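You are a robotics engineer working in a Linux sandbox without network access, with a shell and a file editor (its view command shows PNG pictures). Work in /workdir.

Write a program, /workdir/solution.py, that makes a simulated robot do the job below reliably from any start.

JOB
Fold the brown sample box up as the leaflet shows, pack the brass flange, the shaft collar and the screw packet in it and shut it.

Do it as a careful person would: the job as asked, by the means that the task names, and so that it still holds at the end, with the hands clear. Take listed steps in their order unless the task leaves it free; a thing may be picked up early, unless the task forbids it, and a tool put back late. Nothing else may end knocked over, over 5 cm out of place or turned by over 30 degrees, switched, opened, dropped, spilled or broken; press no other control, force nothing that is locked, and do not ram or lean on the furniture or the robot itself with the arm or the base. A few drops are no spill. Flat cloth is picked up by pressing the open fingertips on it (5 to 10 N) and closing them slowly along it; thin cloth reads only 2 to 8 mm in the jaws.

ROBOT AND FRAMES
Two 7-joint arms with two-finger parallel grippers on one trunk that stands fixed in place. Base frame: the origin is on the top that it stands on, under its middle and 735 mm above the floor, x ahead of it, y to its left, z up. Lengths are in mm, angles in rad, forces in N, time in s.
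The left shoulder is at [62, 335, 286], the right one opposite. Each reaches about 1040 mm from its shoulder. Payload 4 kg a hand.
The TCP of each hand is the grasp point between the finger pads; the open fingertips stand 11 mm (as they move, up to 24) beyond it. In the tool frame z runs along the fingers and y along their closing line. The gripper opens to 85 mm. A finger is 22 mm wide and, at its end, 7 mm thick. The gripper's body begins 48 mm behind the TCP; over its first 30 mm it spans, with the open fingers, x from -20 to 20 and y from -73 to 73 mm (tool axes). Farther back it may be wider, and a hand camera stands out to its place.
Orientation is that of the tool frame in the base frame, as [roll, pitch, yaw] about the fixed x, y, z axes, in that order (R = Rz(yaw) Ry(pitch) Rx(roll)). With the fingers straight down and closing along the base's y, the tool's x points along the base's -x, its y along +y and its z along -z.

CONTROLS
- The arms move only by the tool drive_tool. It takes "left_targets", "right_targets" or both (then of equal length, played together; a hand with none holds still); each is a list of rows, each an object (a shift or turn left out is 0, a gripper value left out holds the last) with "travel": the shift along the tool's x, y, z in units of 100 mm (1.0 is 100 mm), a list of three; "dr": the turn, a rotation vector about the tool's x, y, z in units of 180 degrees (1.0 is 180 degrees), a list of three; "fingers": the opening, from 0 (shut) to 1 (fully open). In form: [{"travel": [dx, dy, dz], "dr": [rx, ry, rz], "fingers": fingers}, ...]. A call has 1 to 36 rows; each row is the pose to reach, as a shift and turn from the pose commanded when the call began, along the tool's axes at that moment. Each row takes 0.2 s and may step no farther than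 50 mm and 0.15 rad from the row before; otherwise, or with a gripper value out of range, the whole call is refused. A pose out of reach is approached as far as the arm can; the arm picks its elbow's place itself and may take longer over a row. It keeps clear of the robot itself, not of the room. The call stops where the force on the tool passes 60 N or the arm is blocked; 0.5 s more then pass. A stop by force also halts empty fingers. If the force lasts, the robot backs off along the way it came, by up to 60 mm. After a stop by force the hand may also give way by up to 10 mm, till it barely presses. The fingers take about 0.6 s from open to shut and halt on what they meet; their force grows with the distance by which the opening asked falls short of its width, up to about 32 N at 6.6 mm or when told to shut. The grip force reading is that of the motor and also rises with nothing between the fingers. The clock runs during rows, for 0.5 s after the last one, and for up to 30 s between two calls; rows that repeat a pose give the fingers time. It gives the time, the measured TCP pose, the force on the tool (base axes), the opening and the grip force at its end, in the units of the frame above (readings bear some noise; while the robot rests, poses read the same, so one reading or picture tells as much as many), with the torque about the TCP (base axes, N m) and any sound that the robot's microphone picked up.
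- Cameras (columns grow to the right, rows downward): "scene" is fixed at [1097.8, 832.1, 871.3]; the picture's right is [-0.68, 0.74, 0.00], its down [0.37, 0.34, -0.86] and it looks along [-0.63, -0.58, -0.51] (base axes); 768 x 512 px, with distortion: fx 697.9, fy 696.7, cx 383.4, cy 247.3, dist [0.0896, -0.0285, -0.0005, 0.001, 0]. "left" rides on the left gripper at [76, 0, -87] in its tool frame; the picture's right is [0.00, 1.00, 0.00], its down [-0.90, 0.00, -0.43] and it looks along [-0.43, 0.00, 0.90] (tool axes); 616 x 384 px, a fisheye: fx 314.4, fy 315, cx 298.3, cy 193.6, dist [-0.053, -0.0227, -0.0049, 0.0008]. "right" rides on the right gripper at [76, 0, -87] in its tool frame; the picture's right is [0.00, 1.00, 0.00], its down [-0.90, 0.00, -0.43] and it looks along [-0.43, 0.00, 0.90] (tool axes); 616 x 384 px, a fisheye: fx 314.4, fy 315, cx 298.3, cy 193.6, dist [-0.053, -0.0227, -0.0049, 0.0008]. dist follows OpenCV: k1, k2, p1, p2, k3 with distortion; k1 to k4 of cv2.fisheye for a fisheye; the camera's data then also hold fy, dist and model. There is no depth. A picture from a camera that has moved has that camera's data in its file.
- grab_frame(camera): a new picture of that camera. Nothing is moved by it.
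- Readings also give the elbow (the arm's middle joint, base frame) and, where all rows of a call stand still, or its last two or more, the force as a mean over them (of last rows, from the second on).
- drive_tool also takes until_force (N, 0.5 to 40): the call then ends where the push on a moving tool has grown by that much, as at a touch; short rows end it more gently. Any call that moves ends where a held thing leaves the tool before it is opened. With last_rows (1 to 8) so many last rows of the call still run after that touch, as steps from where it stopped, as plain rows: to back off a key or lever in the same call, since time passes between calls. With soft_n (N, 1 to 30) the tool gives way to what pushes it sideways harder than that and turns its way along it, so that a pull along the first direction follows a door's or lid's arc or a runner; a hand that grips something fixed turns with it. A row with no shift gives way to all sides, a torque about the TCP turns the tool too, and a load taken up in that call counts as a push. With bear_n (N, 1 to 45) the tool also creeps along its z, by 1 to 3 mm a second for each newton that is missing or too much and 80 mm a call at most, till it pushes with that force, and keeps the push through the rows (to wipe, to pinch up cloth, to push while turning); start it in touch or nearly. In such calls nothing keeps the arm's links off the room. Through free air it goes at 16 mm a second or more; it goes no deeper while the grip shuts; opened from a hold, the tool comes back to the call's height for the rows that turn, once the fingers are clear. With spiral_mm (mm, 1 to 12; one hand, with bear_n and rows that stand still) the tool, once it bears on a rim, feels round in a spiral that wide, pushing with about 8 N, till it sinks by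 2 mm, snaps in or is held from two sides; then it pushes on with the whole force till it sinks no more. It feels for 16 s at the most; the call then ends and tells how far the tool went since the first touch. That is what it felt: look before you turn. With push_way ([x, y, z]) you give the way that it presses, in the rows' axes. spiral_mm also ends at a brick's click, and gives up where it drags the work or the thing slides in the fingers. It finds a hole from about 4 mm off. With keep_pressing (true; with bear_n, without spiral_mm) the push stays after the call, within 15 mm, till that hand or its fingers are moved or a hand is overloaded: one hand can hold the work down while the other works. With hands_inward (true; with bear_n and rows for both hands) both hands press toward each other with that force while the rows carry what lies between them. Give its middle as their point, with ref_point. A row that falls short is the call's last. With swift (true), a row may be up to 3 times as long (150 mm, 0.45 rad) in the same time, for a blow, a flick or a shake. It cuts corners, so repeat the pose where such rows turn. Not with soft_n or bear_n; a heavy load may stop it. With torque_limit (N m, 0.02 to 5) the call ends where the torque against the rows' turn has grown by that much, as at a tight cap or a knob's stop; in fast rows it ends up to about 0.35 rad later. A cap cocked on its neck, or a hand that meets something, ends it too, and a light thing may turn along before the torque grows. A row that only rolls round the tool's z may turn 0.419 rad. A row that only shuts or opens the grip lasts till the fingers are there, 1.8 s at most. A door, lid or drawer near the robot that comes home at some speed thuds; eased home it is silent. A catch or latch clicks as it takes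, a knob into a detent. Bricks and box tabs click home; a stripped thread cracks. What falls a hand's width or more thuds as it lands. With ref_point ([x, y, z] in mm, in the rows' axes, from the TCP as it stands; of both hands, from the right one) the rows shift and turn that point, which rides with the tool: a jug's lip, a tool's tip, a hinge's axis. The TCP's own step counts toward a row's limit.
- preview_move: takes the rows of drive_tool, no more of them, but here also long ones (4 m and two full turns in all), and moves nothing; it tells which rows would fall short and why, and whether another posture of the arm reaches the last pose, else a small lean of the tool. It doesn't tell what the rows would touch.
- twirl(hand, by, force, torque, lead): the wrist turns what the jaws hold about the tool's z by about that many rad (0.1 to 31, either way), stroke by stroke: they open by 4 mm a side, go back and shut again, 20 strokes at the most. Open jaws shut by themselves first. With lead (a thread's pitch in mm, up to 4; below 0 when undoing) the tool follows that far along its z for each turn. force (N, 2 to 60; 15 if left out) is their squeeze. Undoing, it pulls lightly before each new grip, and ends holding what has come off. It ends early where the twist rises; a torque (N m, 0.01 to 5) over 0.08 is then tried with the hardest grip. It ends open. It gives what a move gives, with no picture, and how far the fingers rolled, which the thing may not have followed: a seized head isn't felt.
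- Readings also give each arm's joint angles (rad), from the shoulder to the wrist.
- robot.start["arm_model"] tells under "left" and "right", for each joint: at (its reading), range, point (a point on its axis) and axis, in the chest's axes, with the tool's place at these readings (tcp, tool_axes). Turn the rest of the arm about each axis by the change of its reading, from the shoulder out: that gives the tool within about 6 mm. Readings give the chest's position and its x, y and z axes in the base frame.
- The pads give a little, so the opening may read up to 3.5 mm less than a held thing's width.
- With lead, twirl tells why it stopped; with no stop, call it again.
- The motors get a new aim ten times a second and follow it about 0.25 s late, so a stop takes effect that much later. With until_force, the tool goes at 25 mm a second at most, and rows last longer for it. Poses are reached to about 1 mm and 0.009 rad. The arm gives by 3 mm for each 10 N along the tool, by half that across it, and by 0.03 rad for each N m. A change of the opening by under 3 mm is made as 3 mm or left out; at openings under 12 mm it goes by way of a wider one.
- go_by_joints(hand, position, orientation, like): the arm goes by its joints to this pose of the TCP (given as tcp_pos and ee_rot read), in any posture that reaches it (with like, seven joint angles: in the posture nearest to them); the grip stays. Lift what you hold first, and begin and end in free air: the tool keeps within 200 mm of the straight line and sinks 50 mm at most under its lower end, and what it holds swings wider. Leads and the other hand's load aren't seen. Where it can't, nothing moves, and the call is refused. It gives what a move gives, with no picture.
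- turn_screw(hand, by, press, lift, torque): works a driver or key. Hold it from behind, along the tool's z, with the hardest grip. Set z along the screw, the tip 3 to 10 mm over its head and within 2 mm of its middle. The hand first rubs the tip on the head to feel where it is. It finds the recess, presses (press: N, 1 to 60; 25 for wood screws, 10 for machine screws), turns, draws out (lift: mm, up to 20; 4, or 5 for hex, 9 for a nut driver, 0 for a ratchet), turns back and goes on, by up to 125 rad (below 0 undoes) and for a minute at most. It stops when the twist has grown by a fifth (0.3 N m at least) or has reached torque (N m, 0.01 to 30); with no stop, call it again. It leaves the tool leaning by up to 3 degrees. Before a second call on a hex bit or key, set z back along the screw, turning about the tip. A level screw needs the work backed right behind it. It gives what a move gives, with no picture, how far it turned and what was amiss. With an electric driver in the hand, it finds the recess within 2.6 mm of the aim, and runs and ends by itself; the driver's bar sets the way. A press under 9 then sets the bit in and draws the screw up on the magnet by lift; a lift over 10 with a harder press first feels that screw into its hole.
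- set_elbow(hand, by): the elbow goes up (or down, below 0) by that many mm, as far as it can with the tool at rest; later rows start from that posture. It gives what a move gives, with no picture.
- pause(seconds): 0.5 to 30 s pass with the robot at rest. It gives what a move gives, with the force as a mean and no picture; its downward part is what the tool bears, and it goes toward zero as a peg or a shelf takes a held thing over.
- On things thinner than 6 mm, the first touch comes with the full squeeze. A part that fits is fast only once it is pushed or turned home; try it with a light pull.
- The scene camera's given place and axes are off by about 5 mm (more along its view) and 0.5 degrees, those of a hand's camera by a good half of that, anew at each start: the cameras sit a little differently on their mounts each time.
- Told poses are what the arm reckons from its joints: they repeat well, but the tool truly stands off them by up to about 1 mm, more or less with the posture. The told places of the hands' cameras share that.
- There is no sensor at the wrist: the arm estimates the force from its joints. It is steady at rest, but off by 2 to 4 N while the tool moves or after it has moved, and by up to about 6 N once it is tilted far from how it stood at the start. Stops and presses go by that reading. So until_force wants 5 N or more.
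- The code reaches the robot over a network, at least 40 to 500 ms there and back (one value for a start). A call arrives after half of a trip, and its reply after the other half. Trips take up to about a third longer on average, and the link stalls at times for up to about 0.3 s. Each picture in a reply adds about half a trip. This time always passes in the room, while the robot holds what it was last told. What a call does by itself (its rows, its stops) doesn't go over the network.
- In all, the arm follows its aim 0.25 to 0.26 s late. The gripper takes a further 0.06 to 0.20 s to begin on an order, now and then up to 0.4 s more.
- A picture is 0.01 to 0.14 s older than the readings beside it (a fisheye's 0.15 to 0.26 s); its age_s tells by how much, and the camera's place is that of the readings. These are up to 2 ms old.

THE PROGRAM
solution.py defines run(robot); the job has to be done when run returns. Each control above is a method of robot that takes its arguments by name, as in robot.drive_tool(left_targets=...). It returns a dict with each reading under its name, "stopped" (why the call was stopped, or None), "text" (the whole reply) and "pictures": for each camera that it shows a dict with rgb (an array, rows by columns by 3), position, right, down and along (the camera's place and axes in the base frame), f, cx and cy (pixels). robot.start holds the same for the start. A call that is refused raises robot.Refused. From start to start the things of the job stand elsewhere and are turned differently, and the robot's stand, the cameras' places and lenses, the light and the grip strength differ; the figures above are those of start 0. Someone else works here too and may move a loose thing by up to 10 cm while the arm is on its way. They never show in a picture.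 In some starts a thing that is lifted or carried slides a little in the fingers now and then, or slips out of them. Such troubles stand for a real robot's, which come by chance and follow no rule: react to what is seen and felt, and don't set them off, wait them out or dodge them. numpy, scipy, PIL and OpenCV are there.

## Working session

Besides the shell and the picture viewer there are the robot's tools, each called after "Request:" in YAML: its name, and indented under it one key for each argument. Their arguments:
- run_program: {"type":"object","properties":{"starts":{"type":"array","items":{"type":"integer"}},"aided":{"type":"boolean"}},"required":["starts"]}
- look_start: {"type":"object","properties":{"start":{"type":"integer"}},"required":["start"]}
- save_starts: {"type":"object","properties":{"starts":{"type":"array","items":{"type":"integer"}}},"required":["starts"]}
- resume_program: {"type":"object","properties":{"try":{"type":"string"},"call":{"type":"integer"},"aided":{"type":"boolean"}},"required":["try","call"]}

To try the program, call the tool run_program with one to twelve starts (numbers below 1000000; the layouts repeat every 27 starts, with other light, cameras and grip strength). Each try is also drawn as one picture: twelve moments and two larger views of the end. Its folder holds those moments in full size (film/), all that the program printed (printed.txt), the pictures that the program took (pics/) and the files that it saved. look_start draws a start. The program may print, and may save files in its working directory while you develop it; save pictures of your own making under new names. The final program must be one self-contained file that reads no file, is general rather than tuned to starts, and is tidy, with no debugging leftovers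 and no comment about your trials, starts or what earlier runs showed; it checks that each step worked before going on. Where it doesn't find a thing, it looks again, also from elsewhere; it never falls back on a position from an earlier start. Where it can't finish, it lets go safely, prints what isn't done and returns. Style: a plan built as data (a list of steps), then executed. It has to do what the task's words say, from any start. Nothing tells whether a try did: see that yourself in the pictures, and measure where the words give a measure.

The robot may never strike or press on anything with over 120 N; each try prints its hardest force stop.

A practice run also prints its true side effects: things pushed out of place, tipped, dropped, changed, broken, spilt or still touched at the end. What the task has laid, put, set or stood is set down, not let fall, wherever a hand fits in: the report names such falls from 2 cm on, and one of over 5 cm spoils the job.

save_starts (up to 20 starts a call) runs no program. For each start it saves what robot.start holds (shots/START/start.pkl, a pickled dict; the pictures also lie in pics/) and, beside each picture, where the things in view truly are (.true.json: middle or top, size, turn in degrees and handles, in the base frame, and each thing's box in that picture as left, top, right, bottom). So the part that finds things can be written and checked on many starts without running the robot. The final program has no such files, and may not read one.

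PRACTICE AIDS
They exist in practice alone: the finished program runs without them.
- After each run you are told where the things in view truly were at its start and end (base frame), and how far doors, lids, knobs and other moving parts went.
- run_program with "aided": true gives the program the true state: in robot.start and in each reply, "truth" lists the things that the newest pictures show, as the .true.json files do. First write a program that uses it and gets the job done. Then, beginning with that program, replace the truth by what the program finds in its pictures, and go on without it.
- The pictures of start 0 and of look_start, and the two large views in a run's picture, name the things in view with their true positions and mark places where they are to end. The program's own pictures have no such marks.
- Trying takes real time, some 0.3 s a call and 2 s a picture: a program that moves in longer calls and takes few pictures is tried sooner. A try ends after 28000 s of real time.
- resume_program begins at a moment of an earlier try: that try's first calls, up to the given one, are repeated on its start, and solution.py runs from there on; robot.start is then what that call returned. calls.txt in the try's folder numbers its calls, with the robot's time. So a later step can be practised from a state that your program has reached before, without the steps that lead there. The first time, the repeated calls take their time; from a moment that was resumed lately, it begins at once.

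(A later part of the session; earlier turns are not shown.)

View /workdir/my/chk0.png

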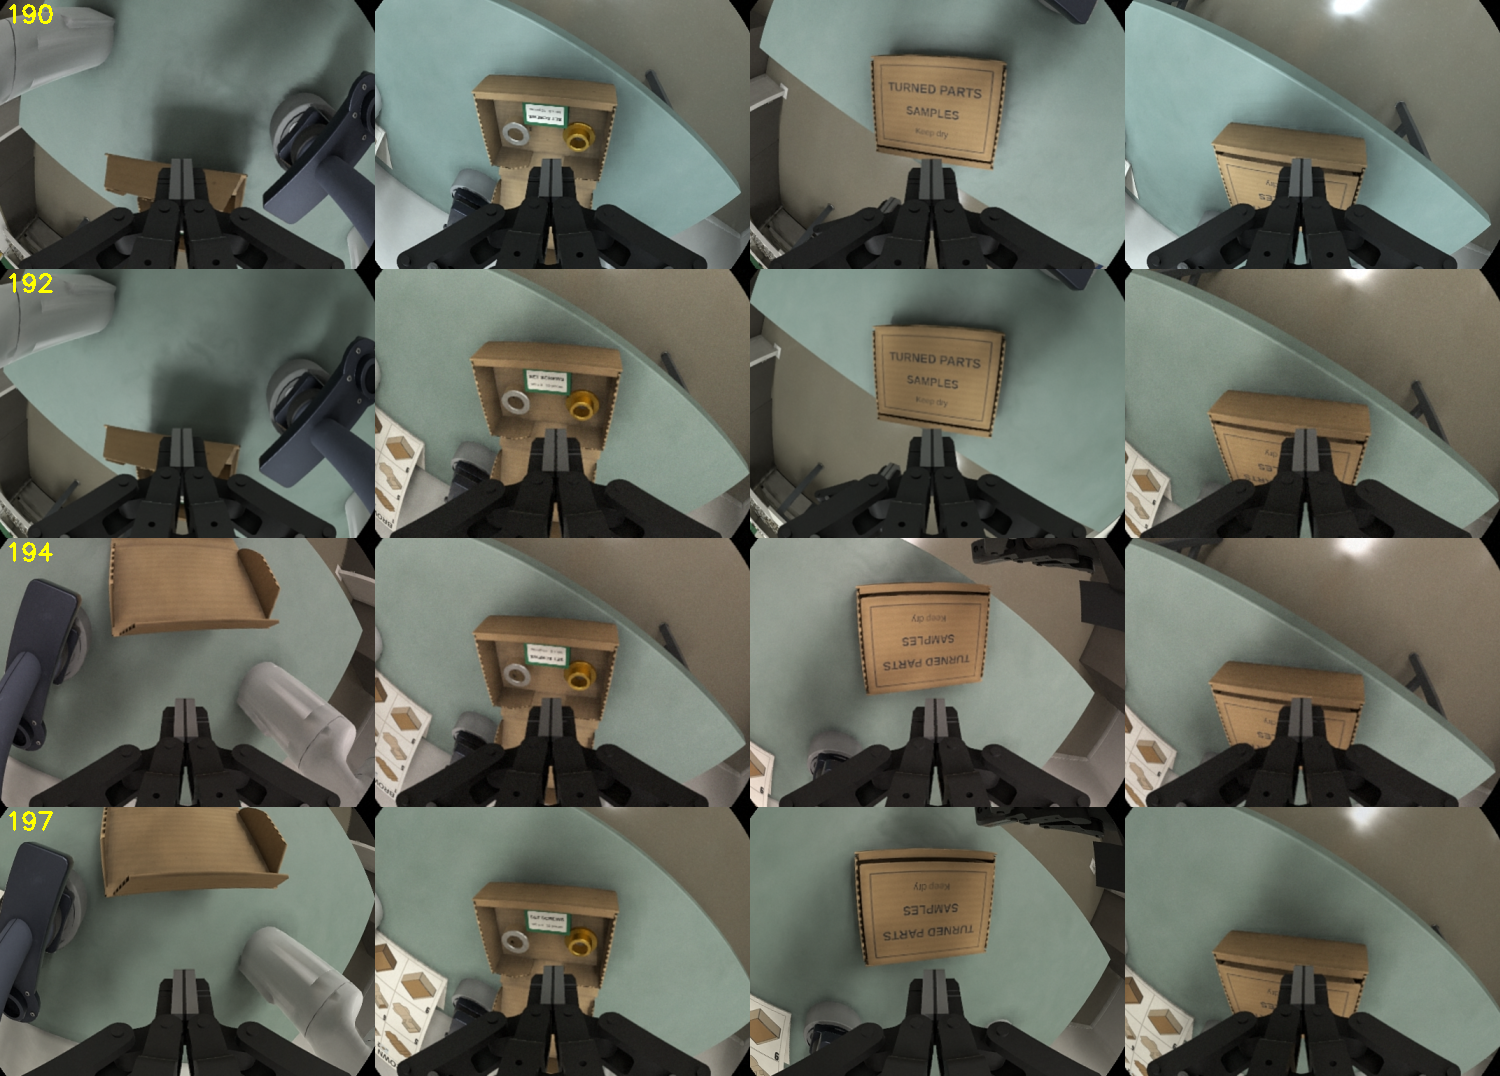

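View /workdir/my/chk1.png

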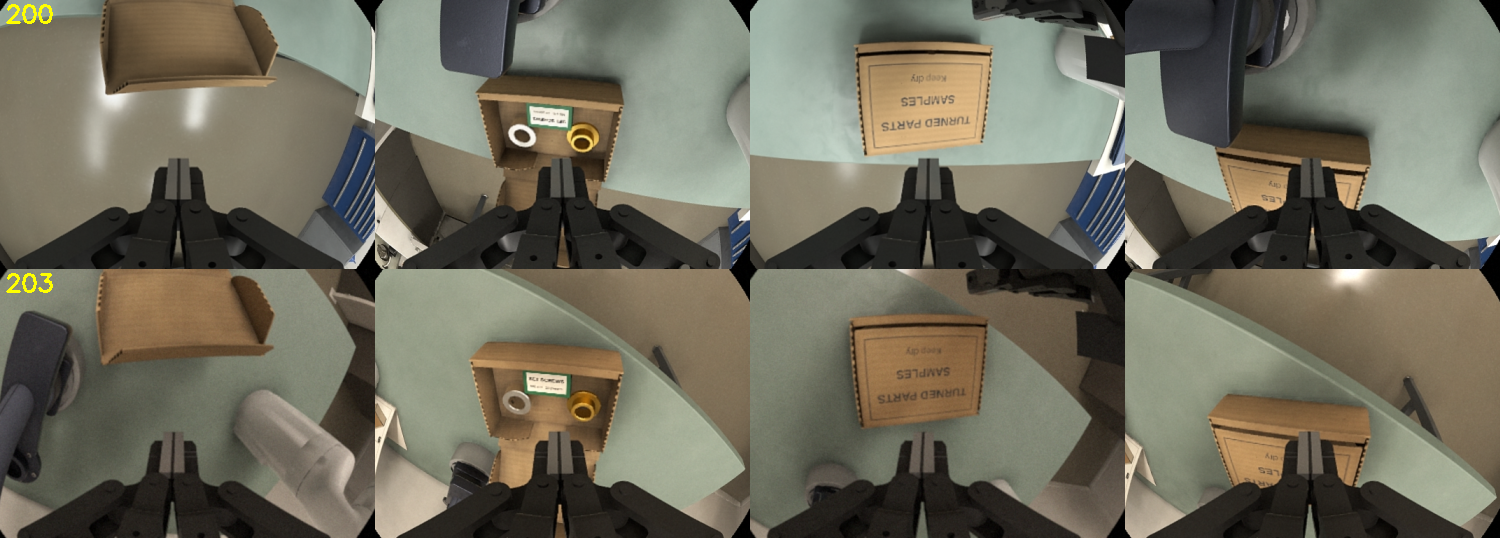

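```bash
cd /workdir && grep -n "stopped\|click" runs/113_start203/calls.txt | head -20; sed -n 1,5p runs/113_start203/calls.txt | cut -c1-250; grep -n "def " src/d_folds.py src/h_job.py
```

```text
1 2.2 s drive_tool
2 3.3 s drive_tool
3 4.3 s set_elbow
4 5.3 s set_elbow
5 6.2 s set_elbow
src/d_folds.py:16:def swung(hinge, out, angle, radius, off):
src/d_folds.py:22:def poses_of(way, role):
src/d_folds.py:26:def flipped(way):
src/d_folds.py:30:def usable(ways):
src/d_folds.py:32:    def apart(way):
src/d_folds.py:39:def corner_drop(R):
src/d_folds.py:44:def held(x, y, z, R, work, edge=(0, 0), force=30):
src/d_folds.py:51:def landing(at, hover=100):
src/d_folds.py:56:def crease_ways(hinge, out, length, peak, dwell, across, aside):
src/d_folds.py:68:        def at(angle, radius, off):
src/d_folds.py:85:def ear_ways(end):
src/d_folds.py:91:        def at(x, y, z, gap):
src/d_folds.py:94:        def swept(angle):
src/d_folds.py:112:def front_held(work, cameras):
src/d_folds.py:117:def front_wall_ways():
src/d_folds.py:119:    def edge(angle, radius, off=-2.2):
src/d_folds.py:122:    def pinch(y, z, gap):
src/d_folds.py:125:    def drawn(angle, gap=0):
src/d_folds.py:142:def inner_wall_ways():
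src/d_folds.py:147:    def at(y, z, gap, lean=0):
src/d_folds.py:151:    def pinch(gap, z=9):
src/d_folds.py:173:def back_wall_ways():
src/d_folds.py:179:        def at(angle, radius=123):
src/d_folds.py:189:def off_the_tray(ways):
src/d_folds.py:198:def on_side_wall(x, tilt, camera, gap=0.0):
src/d_folds.py:203:def righting_ways():
src/d_folds.py:207:        def at(tilt, gap, by=0):
src/d_folds.py:217:def lid_ways():
src/d_folds.py:222:    def in_front(y, z, lean=8):
src/d_folds.py:227:        def at(y, z):
src/d_folds.py:230:        def on_lid(angle):
src/d_folds.py:249:def both_sides(name, ways, angles, least):
src/h_job.py:18:def grasps(item, most_lean, sides):
src/h_job.py:27:def item_balls(name, place, z=9):
src/h_job.py:32:def load_of(name, grasp):
src/h_job.py:38:def within(inner, outer):
src/h_job.py:53:    def __init__(self, robot):
src/h_job.py:65:    def view(self, camera):
src/h_job.py:69:    def note_things(self, but=None):
src/h_job.py:76:    def look_at(self, hand, spot, bearing):
src/h_job.py:85:    def look_round(self, attempt, place=None):
src/h_job.py:89:    def sightings(self, views):
src/h_job.py:102:    def locate(self, views):
src/h_job.py:112:    def box_is_gone(self, *hands):
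src/h_job.py:121:    def find(self, name, views=()):
src/h_job.py:138:    def overview(self, attempt):
src/h_job.py:149:    def unfold_arms(self):
src/h_job.py:153:    def survey(self):
src/h_job.py:168:    def calibrate(self):
src/h_job.py:181:    def lay_out(self):
src/h_job.py:193:    def bring(self, k):
src/h_job.py:211:    def slide(self, slide):
src/h_job.py:231:    def shift_blank(self, goal):
src/h_job.py:239:    def shove(self, angle):
src/h_job.py:263:    def drag(self, way):
src/h_job.py:290:    def pick_margins(self, name, grasp, places):
src/h_job.py:297:    def picks(self, name, most_lean, sides, askew=0):
src/h_job.py:310:    def take(self, name, grasp, source):
src/h_job.py:326:    def approach_tray(self, hand, high):
src/h_job.py:346:    def lift_in(self, hand, down):
src/h_job.py:360:    def transfer(self, name, grasp, source, target, floor=0.0):
src/h_job.py:380:    def in_box(self, name):
src/h_job.py:385:    def in_tray(self, spot, beyond=0):
src/h_job.py:388:    def reach_of(self, grasp, places):
src/h_job.py:391:    def effort(self, grasp, places):
src/h_job.py:396:    def carrying_leeway(self, way, name, grasp, source, target):
src/h_job.py:400:    def park(self, name, swept, tray):
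src/h_job.py:421:        def with_detours(option):
src/h_job.py:433:    def clear_table(self, k):
src/h_job.py:442:    def fold(self, k):
src/h_job.py:446:        def lacking():
src/h_job.py:472:    def perform(self, hands, strokes):
src/h_job.py:482:    def hover(self, hands, way):
src/h_job.py:492:    def pack(self, name):
src/h_job.py:494:        def off_slot():
src/h_job.py:503:    def put_in(self, name):
src/h_job.py:525:    def stand_back(self):
src/h_job.py:529:    def let_go(self):
src/h_job.py:542:    def recover(self):
```

View /workdir/runs/113_start203/film.png

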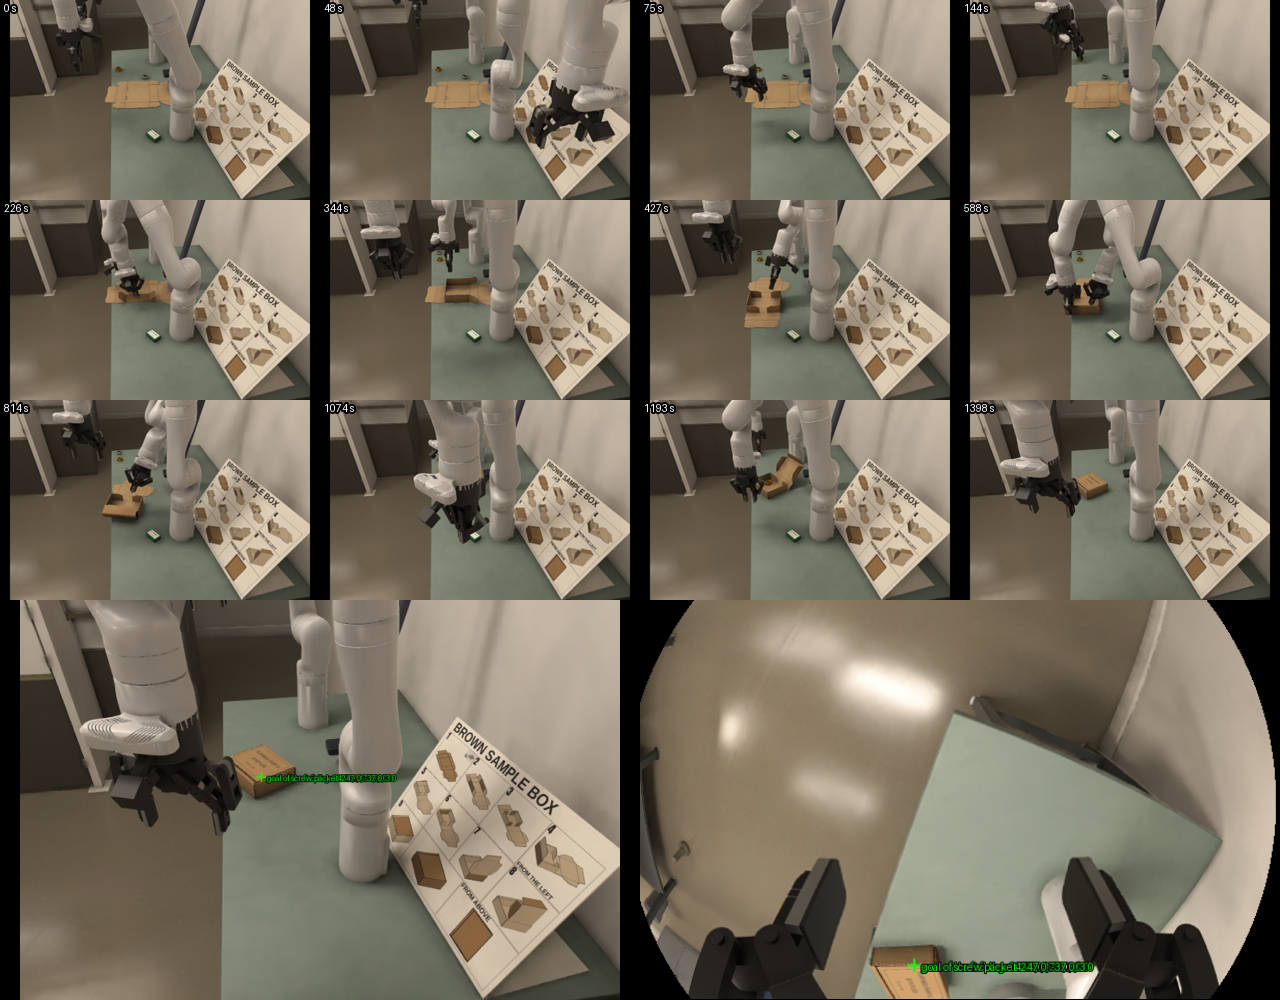

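```bash
cd /workdir && sed -n 40,56p src/d_folds.py; sed -n 108,172p src/d_folds.py; sed -n 438,492p src/h_job.py; ls runs/113_start203/pics | grep png | tr '\n' ' '; grep -n "grab_frame" runs/113_start203/calls.txt | awk '{printf "%s:%s ", $1,$2}'
```

```text
    """How far the lowest corner of the shut fingertips lies under their middle."""
    return 11 * abs(R[2, 0]) + 7 * abs(R[2, 1])


def held(x, y, z, R, work, edge=(0, 0), force=30):
    """The working strokes, with the other hand pressing the box down at x, y, z meanwhile."""
    near = tip(x, y, z + 5 + corner_drop(R), R, edge)
    return [Stroke("hold", [raised(near, by) for by in (88, 50, 22, 8, 2, 0)], press=force), *work,
            Stroke("hold", [raised(near, 10), raised(near, 88)])]


def landing(at, hover=100):
    """Down to the table, ever more slowly; at(z) gives the pose."""
    return Stroke("work", [at(z) for z in (hover, 40, 12, 4, 1.5, -0.7)])


def crease_ways(hinge, out, length, peak, dwell, across, aside):
        ways.append(held(WALL_ROOM[holder_camera] - 76.5, 0, CARD, holder, work, force=15))
    return usable(ways)


def front_held(work, cameras):
    """Ways to do this work at the front, with the other hand pressing on the floor."""
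    return usable([held(WALL_ROOM[camera] - 76.5, 26, CARD, aim(camera, 170, 18), work) for camera in cameras])


def front_wall_ways():
    """Roll the inner wall up by its edge, pinch it and draw the front wall upright by it."""
    def edge(angle, radius, off=-2.2):
        return tip(*swung((42, -110), -90, angle, radius, off), aim(-90), (-11, 0))

    def pinch(y, z, gap):
        return tip(35, y + gap / 2, z, aim(0), gap=gap)

    def drawn(angle, gap=0):
        return pinch(-61 - 45 * cos(angle) - gap / 2, 24.5 + 45 * sin(angle), gap)

    work = [landing(lambda z: edge(0, 57, z - CARD / 2)),
            Stroke("work", [edge(0, 47)], step=3),
            Stroke("work", [edge(a, max(43, 47 - a / 5)) for a in range(7, 71, 7)]),
            Stroke("work", [edge(70, 66), edge(0, 50, 80), pinch(-166, 75, 60), pinch(-166, 20, 60),
                            pinch(-166, 8, 60)]),
            Stroke("work", [pinch(-150, 14, 55), pinch(-138, 22, 48), pinch(-124, 30, 36),
                            pinch(-110, 34, 22)] + [pinch(-107, 34, 0)] * 3),
            Stroke("work", [drawn(a) for a in (20, 30, 40, 50, 60, 70, 80, 90, 93)], dwell=20),
            Stroke("work", [drawn(a) for a in (90, 80, 70, 60)] + [drawn(60, 20)] * 3
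                   + [pinch(-100, 125, 30)])]
    ways = front_held(work, (90, -90, 180))
    return ways + [flipped(way) for way in ways]


def inner_wall_ways():
    """Push the inner wall over and down and close the fingers on both walls.

    The other hand then presses on top, while the fingers work the tabs to and fro over their slots.
    """
    def at(y, z, gap, lean=0):
        """y, z: the inner fingertip."""
        return tip(50, y, z, aim(0, -90, lean), (0, -gap / 2), gap)

    def pinch(gap, z=9):
        return [at(gap / 2 - 58.5, z, gap)] * 3

    over = [[(-125, 125, 0, 25)] + [(y, 64, 0, 25) for y in (-120, -100, -82, -64, -47)],
            [(-47, 64, gap, 25) for gap in (14, 28, 42, 48)],
            [(-45, 60, 45, 28), (-39, 55, 37, 30), (-32, 51, 32, 25)],
            [(-31, 46, 32, 22), (-32, 40, 29.5, 14)],
            [(-34, 33, 27, 6), (-36, 26, 26, 0), (-36, 18, 26, 0), (-36, 10, 26, 0)],
            [(-42, 10.5, 20, 0), (-48, 12, 14, 0), (-53, 13, 9, 0)]]
    work = [Stroke("work", [at(*row) for row in part]) for part in over] + [Stroke("work", pinch(0, 13))]
    feeling = [Stroke("work", poses, seeks_slots=True)
               for poses in (pinch(13) * 2, [at(y, 9, 16) for y in np.linspace(-50, -57, 14)],
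                             *map(pinch, (0, 13) * 7))]
    ways = []
    for way in front_held(work, (90, -90)):
        R = turn(heading(90) * -6) @ way[0].poses[0].R
        top = [tip(-48, -58, z, R) for z in (90, 62, 56, 53)]
        ways.append([*way, Stroke("hold", top, press=42), *feeling,
                     Stroke("work", [*pinch(26), *pinch(26, 100)]), Stroke("hold", [raised(top[0], 10)])])
    return ways + [flipped(way) for way in ways]


                self.park(name, swept, tray)

    # the steps

    def fold(self, k):
        """Make fold k, unless it is seen to be made already."""
        fold = self.planner.folds[k]

        def lacking():
            return [name for name, least in fold.least.items() if self.angles.get(name, 0) < least]

        if lacking():
            self.arms.clicks = 0
            if BACK_WALL < k < RIGHTING:
                self.fold(BACK_WALL)  # in case the box has rocked off its lid
        if lacking() or self.arms.clicks < fold.tabs:
            way, worker = self.bring(k)
            hands = {"hold": OTHER[worker], "work": worker}
            self.hover(hands, way)
            if self.locate([self.view(hand) for hand in HANDS]) > 8:
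                raise Trouble("the box has been moved")
            self.hover(hands, way)
            self.perform(hands, way[:1])
            if self.box_is_gone(*(HANDS if k == LID else [worker])):
                raise Trouble("the box has been moved")
            self.bending = self.planner.before[k], fold.angles
            self.perform(hands, way[1:])
            if self.arms.clicks < fold.tabs:
                raise Trouble("the tabs have not clicked home")
            self.locate([self.view(hand) for hand in HANDS])
        if lacking():
            name = lacking()[0]
            raise Trouble(f"the {name} stands at {self.angles[name]:.0f} degrees only")

    def perform(self, hands, strokes):
        arms = self.arms
        for stroke in strokes:
            if not (stroke.seeks_slots and arms.clicks >= 2):
                arms.move(hands[stroke.role], [carried(pose, self.place) for pose in stroke.poses], stroke.step)
            if stroke.press:
                arms.press(hands[stroke.role], stroke.press)
            if stroke.dwell:
                arms.wait(stroke.dwell)

    def hover(self, hands, way):
        """Take both hands to where their first strokes begin."""
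        goals = {hand: carried(poses_of(way, role)[0], self.place) for role, hand in hands.items()}
        for hand, goal in [*goals.items()] * 2:
            now = self.arms.told[hand]
            if norm(now.p - goal.p) > 8 or norm(now.R[:, 0] - goal.R[:, 0]) > 0.1:
                self.arms.travel(hand, goal)
        if any(norm(self.arms.told[hand].p - goal.p) > 8 for hand, goal in goals.items()):
            raise Trouble("the hands are in each other's way")

    def pack(self, name):
000_left.png 000_right.png 000_scene.png 021_left.png 023_right.png 026_left.png 029_right.png 031_left.png 034_right.png 040_left.png 048_right.png 052_left.png 056_right.png 062_right.png 078_right.png 083_right.png 094_right.png 098_left.png 099_right.png 102_left.png 115_left.png 116_right.png 123_left.png 124_right.png 127_right.png 139_left.png 140_right.png 143_left.png 144_right.png 147_left.png 154_left.png 155_right.png 160_left.png 161_right.png 164_right.png 170_left.png 171_right.png 175_right.png 184_left.png 188_right.png 194_left.png 195_right.png 199_right.png 205_left.png 206_right.png 211_left.png 212_right.png 215_left.png 221_left.png 222_right.png 227_left.png 228_right.png 231_left.png 243_left.png 244_right.png 247_left.png 248_right.png 251_left.png 272_left.png 277_right.png 283_left.png 284_right.png 287_left.png 324_left.png 330_right.png 334_right.png 346_left.png 351_right.png 355_left.png 356_right.png 359_left.png 401_left.png 407_right.png 413_left.png 416_right.png 421_right.png 434_left.png 440_right.png 443_left.png 444_right.png 447_left.png 461_left.png 462_right.png 467_left.png 468_right.png 471_left.png 478_left.png 479_right.png 485_left.png 486_right.png 489_left.png 499_left.png 500_right.png 506_left.png 507_right.png 510_right.png 520_left.png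 521_right.png 527_right.png 541_left.png 544_right.png 551_left.png 552_right.png 555_left.png 565_left.png 566_right.png 569_left.png 570_right.png 572_left.png 577_left.png 578_right.png 580_right.png 589_left.png 590_right.png 592_left.png 593_right.png 599_right.png 600_left.png 601_right.png 603_right.png 612_left.png 613_right.png 615_left.png 616_right.png 622_right.png 623_left.png 624_right.png 629_left.png 645_left.png 647_left.png 655_left.png 656_right.png 658_left.png 659_right.png 665_left.png 666_left.png 667_right.png 674_left.png 675_right.png 678_left.png 679_right.png 695_left.png 696_right.png 16:16:35.7 18:18:40.3 20:20:48.2 22:22:54.4 24:24:58.2 26:26:61.9 31:31:72.5 37:37:84.3 40:40:89.9 43:43:94.6 48:48:131.7 62:62:148.3 66:66:159.7 76:76:173.8 79:79:181.3 80:80:181.6 83:83:186.5 93:93:230.9 94:94:231.2 100:100:244.5 101:101:244.8 104:104:248.9 114:114:292.6 115:115:292.9 118:118:297.0 119:119:297.3 122:122:301.5 128:128:313.9 129:129:314.2 133:133:324.4 134:134:324.7 137:137:328.9 143:143:340.5 144:144:340.8 147:147:345.4 156:156:360.9 159:159:367.9 165:165:381.0 166:166:381.3 169:169:385.5 175:175:397.2 176:176:397.5 180:180:407.6 181:181:407.8 184:184:412.1 190:190:423.8 191:191:424.1 195:195:433.9 196:196:434.2 199:199:438.5 209:209:478.5 210:210:478.8 213:213:483.5 214:214:483.8 217:217:488.1 237:237:519.6 241:241:530.1 247:247:544.4 248:248:544.7 251:251:549.1 286:286:610.6 291:291:623.3 295:295:633.6 307:307:649.7 311:311:658.0 315:315:669.2 316:316:669.5 319:319:673.9 358:358:811.0 363:363:823.4 369:369:831.6 372:372:835.1 377:377:845.8 389:389:861.9 395:395:871.8 398:398:881.8 399:399:882.0 402:402:886.4 415:415:907.5 416:416:907.8 421:421:920.1 422:422:920.4 425:425:925.5 431:431:971.0 432:432:971.2 438:438:989.7 439:439:990.0 442:442:994.4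 452:452:1014.1 453:453:1014.4 458:458:1025.3 459:459:1025.6 462:462:1029.9 472:472:1049.4 473:473:1049.7 479:479:1063.6 492:492:1086.2 495:495:1091.9 502:502:1113.1 503:503:1113.4 506:506:1118.6 515:515:1136.5 516:516:1136.8 519:519:1143.8 520:520:1144.0 522:522:1145.5 527:527:1156.0 528:528:1156.3 530:530:1161.1 539:539:1173.9 540:540:1174.2 542:542:1176.9 543:543:1177.2 549:549:1183.7 550:550:1184.0 551:551:1184.3 553:553:1190.1 561:561:1202.5 562:562:1202.8 564:564:1205.4 565:565:1205.6 571:571:1212.5 572:572:1212.8 573:573:1213.1 578:578:1228.8 593:593:1257.9 595:595:1263.4 603:603:1272.9 604:604:1273.2 606:606:1276.6 607:607:1276.9 613:613:1284.0 614:614:1284.3 615:615:1284.6 622:622:1302.2 623:623:1302.5 626:626:1307.0 627:627:1307.3 642:642:1384.1 643:643:1384.4 
```

```bash
cd /workdir && cat > my/grid.py <<'E'
import sys,glob,cv2,numpy as np
d=sys.argv[1]; ims=[]
for n in sys.argv[2:]:
    p=glob.glob(f'{d}/pics/{int(n):03d}_*.png')[0]
    i=cv2.resize(cv2.imread(p),(462,288),interpolation=cv2.INTER_AREA)
    cv2.putText(i,p.split('/')[-1][:-4],(5,22),0,.7,(0,255,255),2); ims.append(i)
while len(ims)%3: ims.append(ims[0]*0)
cv2.imwrite('my/a.png',np.vstack([np.hstack(ims[k:k+3]) for k in range(0,len(ims),3)]))
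E
python my/grid.py runs/113_start203 243 247 248 251 272 277 284 324 330 356 401 407; sed -n 217,240p runs/113_start203/calls.txt | tr '\n' ';'; echo; sed -n 251,290p runs/113_start203/calls.txt | tr '\n' ';'; ls runs/113_start203/film; grep -n "def move" -A48 src/b_arm.py; grep -n "def press" -A26 src/b_arm.py
```

```text
217 488.1 s grab_frame;218 490.3 s drive_tool;219 491.8 s drive_tool;220 493.1 s drive_tool;221 494.3 s drive_tool;222 495.8 s drive_tool;223 497.2 s drive_tool;224 499.0 s drive_tool;225 500.3 s drive_tool;226 502.2 s drive_tool;227 504.1 s drive_tool;228 505.9 s drive_tool;229 507.1 s drive_tool;230 508.3 s drive_tool;231 510.2 s drive_tool;232 511.7 s drive_tool;233 516.5 s drive_tool;234 517.5 s set_elbow;235 518.5 s set_elbow;236 519.4 s set_elbow;237 519.6 s grab_frame;238 522.5 s drive_tool;239 528.2 s drive_tool;240 530.0 s set_elbow;
251 549.1 s grab_frame;252 551.3 s drive_tool;253 552.8 s drive_tool;254 554.1 s drive_tool;255 555.2 s drive_tool;256 556.8 s drive_tool;257 558.1 s drive_tool;258 559.4 s drive_tool;259 560.6 s drive_tool;260 561.9 s drive_tool;261 563.8 s drive_tool;262 565.7 s drive_tool;263 569.2 s drive_tool;264 571.0 s drive_tool;265 572.7 s drive_tool;266 574.2 s drive_tool;267 575.9 s drive_tool;268 577.5 s drive_tool;269 579.0 s drive_tool;270 580.7 s drive_tool;271 582.4 s drive_tool;272 588.5 s drive_tool;273 590.0 s drive_tool;274 591.8 s drive_tool;275 593.3 s drive_tool;276 594.8 s drive_tool;277 596.3 s drive_tool;278 598.6 s drive_tool;279 599.6 s drive_tool;280 601.8 s drive_tool;281 602.9 s drive_tool;282 606.5 s drive_tool;283 608.5 s set_elbow;284 609.4 s set_elbow;285 610.4 s set_elbow;286 610.6 s grab_frame;287 613.8 s drive_tool;288 619.8 s drive_tool;289 621.6 s set_elbow;290 623.2 s set_elbow;00_0s.png
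01_48s.png
02_75s.png
03_144s.png
04_226s.png
05_344s.png
06_427s.png
07_588s.png
08_814s.png
09_1074s.png
10_1193s.png
11_1398s.png
```

View /workdir/my/a.png

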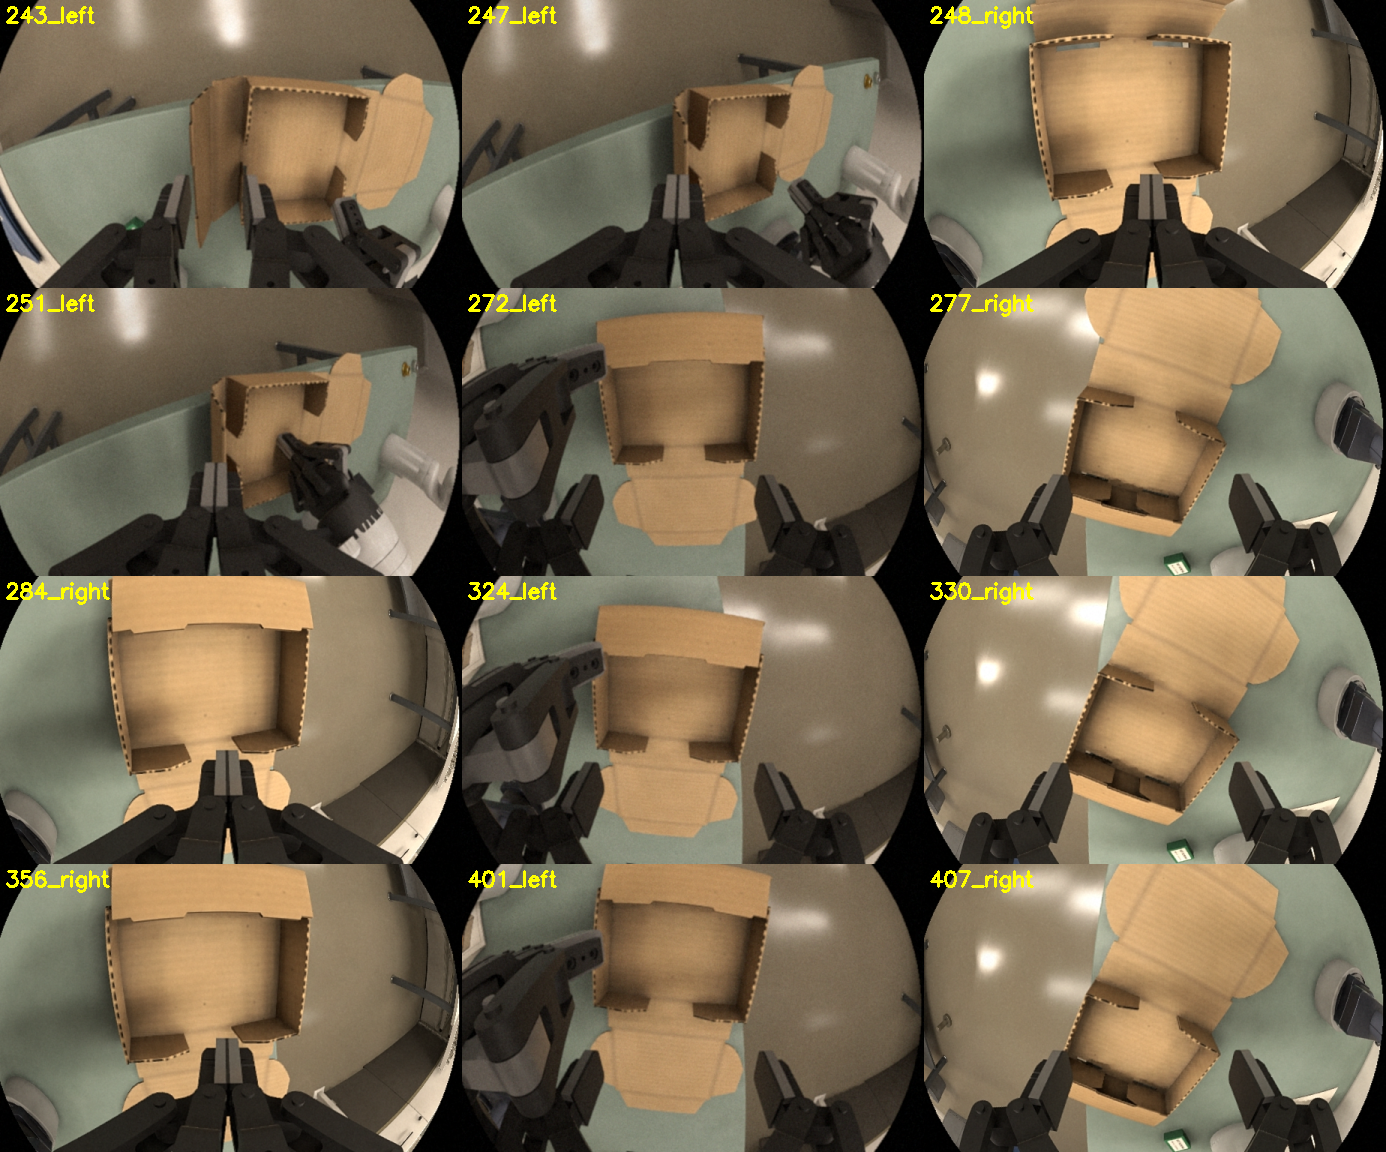

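View /workdir/runs/113_start203/film/07_588s.png

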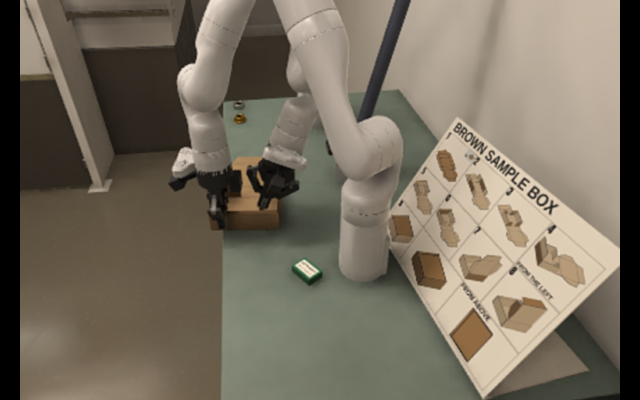

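```bash
cd /workdir && grep -n "class Arms" src/*.py; grep -n "    def " src/f_room.py | head -60
```

```text
src/f_room.py:97:class Arms:
25:    def __init__(self):
35:    def learn(self, views, blank):
37:        def well_filled(counts):
55:    def index(self, points, shape):
60:    def read(self, chart, points):
63:    def mask(self, points, places):
69:    def margin(self, hand, poses, places):
100:    def __init__(self, robot, room):
107:    def measured(self, hand):
112:    def call(self, control, **arguments):
119:    def move(self, hand, poses, step=46.0, **options):
131:    def drive(self, hand, rows, options):
148:    def grip(self, hand, gap):
152:    def press(self, hand, force):
157:    def lower(self, hand, depth):
161:    def set_down(self, hand, depth):
166:    def wait(self, seconds):
169:    def picture(self, camera):
172:    def balls(self, hand, pose=None, load=None):
176:    def leeway(self, hand, poses, load=None):
189:    def route(self, hand, start, goals, edge=8, things=10):
198:        def clear(first, poses):
201:        def grow(tree, target, most=None):
211:        def straightened(path):
216:        def first_clear(ways):
233:    def postures(self, hand, start, goal):
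243:    def way_to(self, hand, start, goal, things=10):
253:    def travel(self, hand, goal):
262:    def arrive(self, hand, goal):
267:    def make_room(self, hand, poses, gap, load=None):
281:    def begin(self, hand, poses, load=None):
291:    def retire(self):
297:    def raise_elbow(self, hand):
304:    def unfold(self, hand):
```

```bash
cd /workdir && sed -n 97,170p src/f_room.py; sed -n 523,570p src/h_job.py; cat src/i_run.py; grep -l "tabs have not\|inner wall:" runs/*/printed.txt | tr '\n' ' '
```

```text
class Arms:
    """Moves the hands and keeps track of what they were last told."""

    def __init__(self, robot, room):
        self.robot, self.room, self.reply = robot, room, robot.start
        self.told = {hand: self.measured(hand) for hand in HANDS}
        self.dice, self.clicks = np.random.default_rng(0), 0
        self.things = np.array([(0, 0, -999.0, 0)])  # balls over the box and the items
        self.load = {hand: np.zeros((0, 4)) for hand in HANDS}  # balls over what it holds, tool frame

    def measured(self, hand):
        axes = Rotation.from_euler("xyz", self.reply[hand + "_ee_rot"]).as_matrix()
        gap = float(np.clip(self.reply[hand + "_opening"], 0, 85))
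        return Pose(np.array(self.reply[hand + "_tcp_pos"], float), axes, gap)

    def call(self, control, **arguments):
        try:
            self.reply = getattr(self.robot, control)(**arguments)
        except self.robot.Refused as refusal:
            raise Trouble(f"{control} was refused: {refusal}")
        self.clicks += "".join(re.findall("heard.*", self.reply["text"])).count("click")

    def move(self, hand, poses, step=46.0, **options):
        """Straight lines through the poses, in rows of at most step mm."""
        rows, last = [], self.told[hand]
        for pose in poses:
            spin = Rotation.from_matrix(last.R.T @ pose.R).as_rotvec(degrees=True)
            count = int(np.ceil(max(norm(pose.p - last.p) / step, norm(spin) / 8.5, 1) - 1e-6))
            for part in np.arange(1, count + 1) / count:
                rows.append(Pose(last.p + (pose.p - last.p) * part, last.R @ turn(spin * part), pose.gap))
            last = pose
        if rows:
            self.move(hand, rows[self.drive(hand, rows[:36], options):], step, **options)

    def drive(self, hand, rows, options):
        """One call; gives the number of rows done. Card that slides out of the fingers is no fault."""
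        start = self.told[hand]
        targets = [{"travel": (start.R.T @ (row.p - start.p) / 100).tolist(),
                    "dr": (Rotation.from_matrix(start.R.T @ row.R).as_rotvec() / np.pi).tolist(),
                    "fingers": float(np.clip(row.gap / 85, 0, 1))} for row in rows]
        self.call("drive_tool", **{hand + "_targets": targets}, **options)
        reached, stopped = self.measured(hand)._replace(gap=rows[-1].gap), self.reply["stopped"]
        drifted = tip_of(rows[-1])[2] > FREE_AIR and norm(reached.p - rows[-1].p) > 1
        astray = stopped or drifted or "bear_n" in options or "short by" in self.reply["text"]
        self.told[hand] = reached if astray else rows[-1]
        if stopped and "left the tool" in stopped and not len(self.load[hand]):
            return int(re.search(r"row (\d+)", stopped)[1]) - 1
        if stopped and "until_force" not in options:
            raise Trouble(f"the {hand} hand was stopped: {stopped}")
        return len(rows)

    def grip(self, hand, gap):
        self.move(hand, [self.told[hand]._replace(gap=gap)])
        return self.reply[hand + "_opening"]

    def press(self, hand, force):
        """Bear straight down and keep that push until this hand is moved."""
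        pose = self.told[hand]
        self.move(hand, [pose] * 6, bear_n=force, keep_pressing=True, push_way=(pose.R.T @ -UP).tolist())

    def lower(self, hand, depth):
        """Lower the load by depth, or until it touches."""
        self.move(hand, [raised(self.told[hand], -depth)], step=4, until_force=12)

    def set_down(self, hand, depth):
        self.lower(hand, depth)
        self.load[hand] = np.zeros((0, 4))
        self.move(hand, [self.told[hand]._replace(gap=min(self.measured(hand).gap + 9, 85))] * 3)

    def wait(self, seconds):
        self.call("pause", seconds=seconds)

    def picture(self, camera):
        return self.robot.grab_frame(camera=camera)["pictures"][camera]
        raise Trouble(f"no hand can take the {name} to its place")

    def stand_back(self):
        for hand in HANDS:
            self.arms.travel(hand, AT_EASE[hand])

    def let_go(self):
        """Set down or release whatever is held, and lift both hands clear; the pressing one last."""
        arms = self.arms
        for hand in sorted(HANDS, key=lambda hand: arms.reply[hand + "_wrist_force"][2]):
            pose = arms.told[hand] = arms.measured(hand)
            if len(arms.load[hand]) and pose.gap > 20:
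                arms.told[hand] = pose._replace(gap=0.0)
                arms.set_down(hand, tip_of(pose)[2] - 4)
            elif pose.gap > 2 and tip_of(pose)[2] < FREE_AIR:
                arms.grip(hand, min(85, pose.gap + 12))
            arms.load[hand] = np.zeros((0, 4))
            arms.move(hand, [raised(arms.told[hand], max(0, 120 - tip_of(pose)[2]))], step=20)

    def recover(self):
        """Let go, and see where the box and the item last handled are now."""
        self.let_go()
        if self.planner:
            self.locate(self.look_round(0))
        if self.in_hand:
            self.find(self.in_hand)
            self.in_hand = None


TRIES = 8
PLAN = [
    ("unfold the arms", Job.unfold_arms),
    ("find the blank and the items", Job.survey),
    ("check the cameras", Job.calibrate),
    ("choose where to fold", Job.lay_out),
    *[(f"fold the {FOLDS[k].name}", Job.fold, k) for k in range(RIGHTING)],
    ("set the box back on its floor", Job.fold, RIGHTING),
    ("bring the tray within reach", Job.bring, PACKING),
    *[(f"pack the {name}", Job.pack, name) for name in ITEMS],
    ("shut the lid", Job.fold, LID),
    ("take the hands away", Job.stand_back),
]


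def attempt_step(job, what, step, *arguments):
    """Do one step of the plan; after any trouble, let go, look again and begin it anew."""
    for attempt in range(TRIES):
        try:
            if attempt:
                job.recover()
            step(job, *arguments)
            return True
        except (Trouble, ValueError, cv2.error) as trouble:
            print(f"Trying to {what}: {trouble}.")
    return False


def run(robot):
    job = Job(robot)
    for number, entry in enumerate(PLAN):
        if not attempt_step(job, *entry):
            attempt_step(job, "let go", Job.let_go)
            print("Not done:", "; ".join(entry[0] for entry in PLAN[number:]))
            return
    print("The box is folded, packed and shut.")
runs/071_start29/printed.txt runs/071_start40/printed.txt runs/071_start46/printed.txt runs/071_start49/printed.txt runs/077_start65/printed.txt runs/095_start138/printed.txt runs/113_start203/printed.txt 
```

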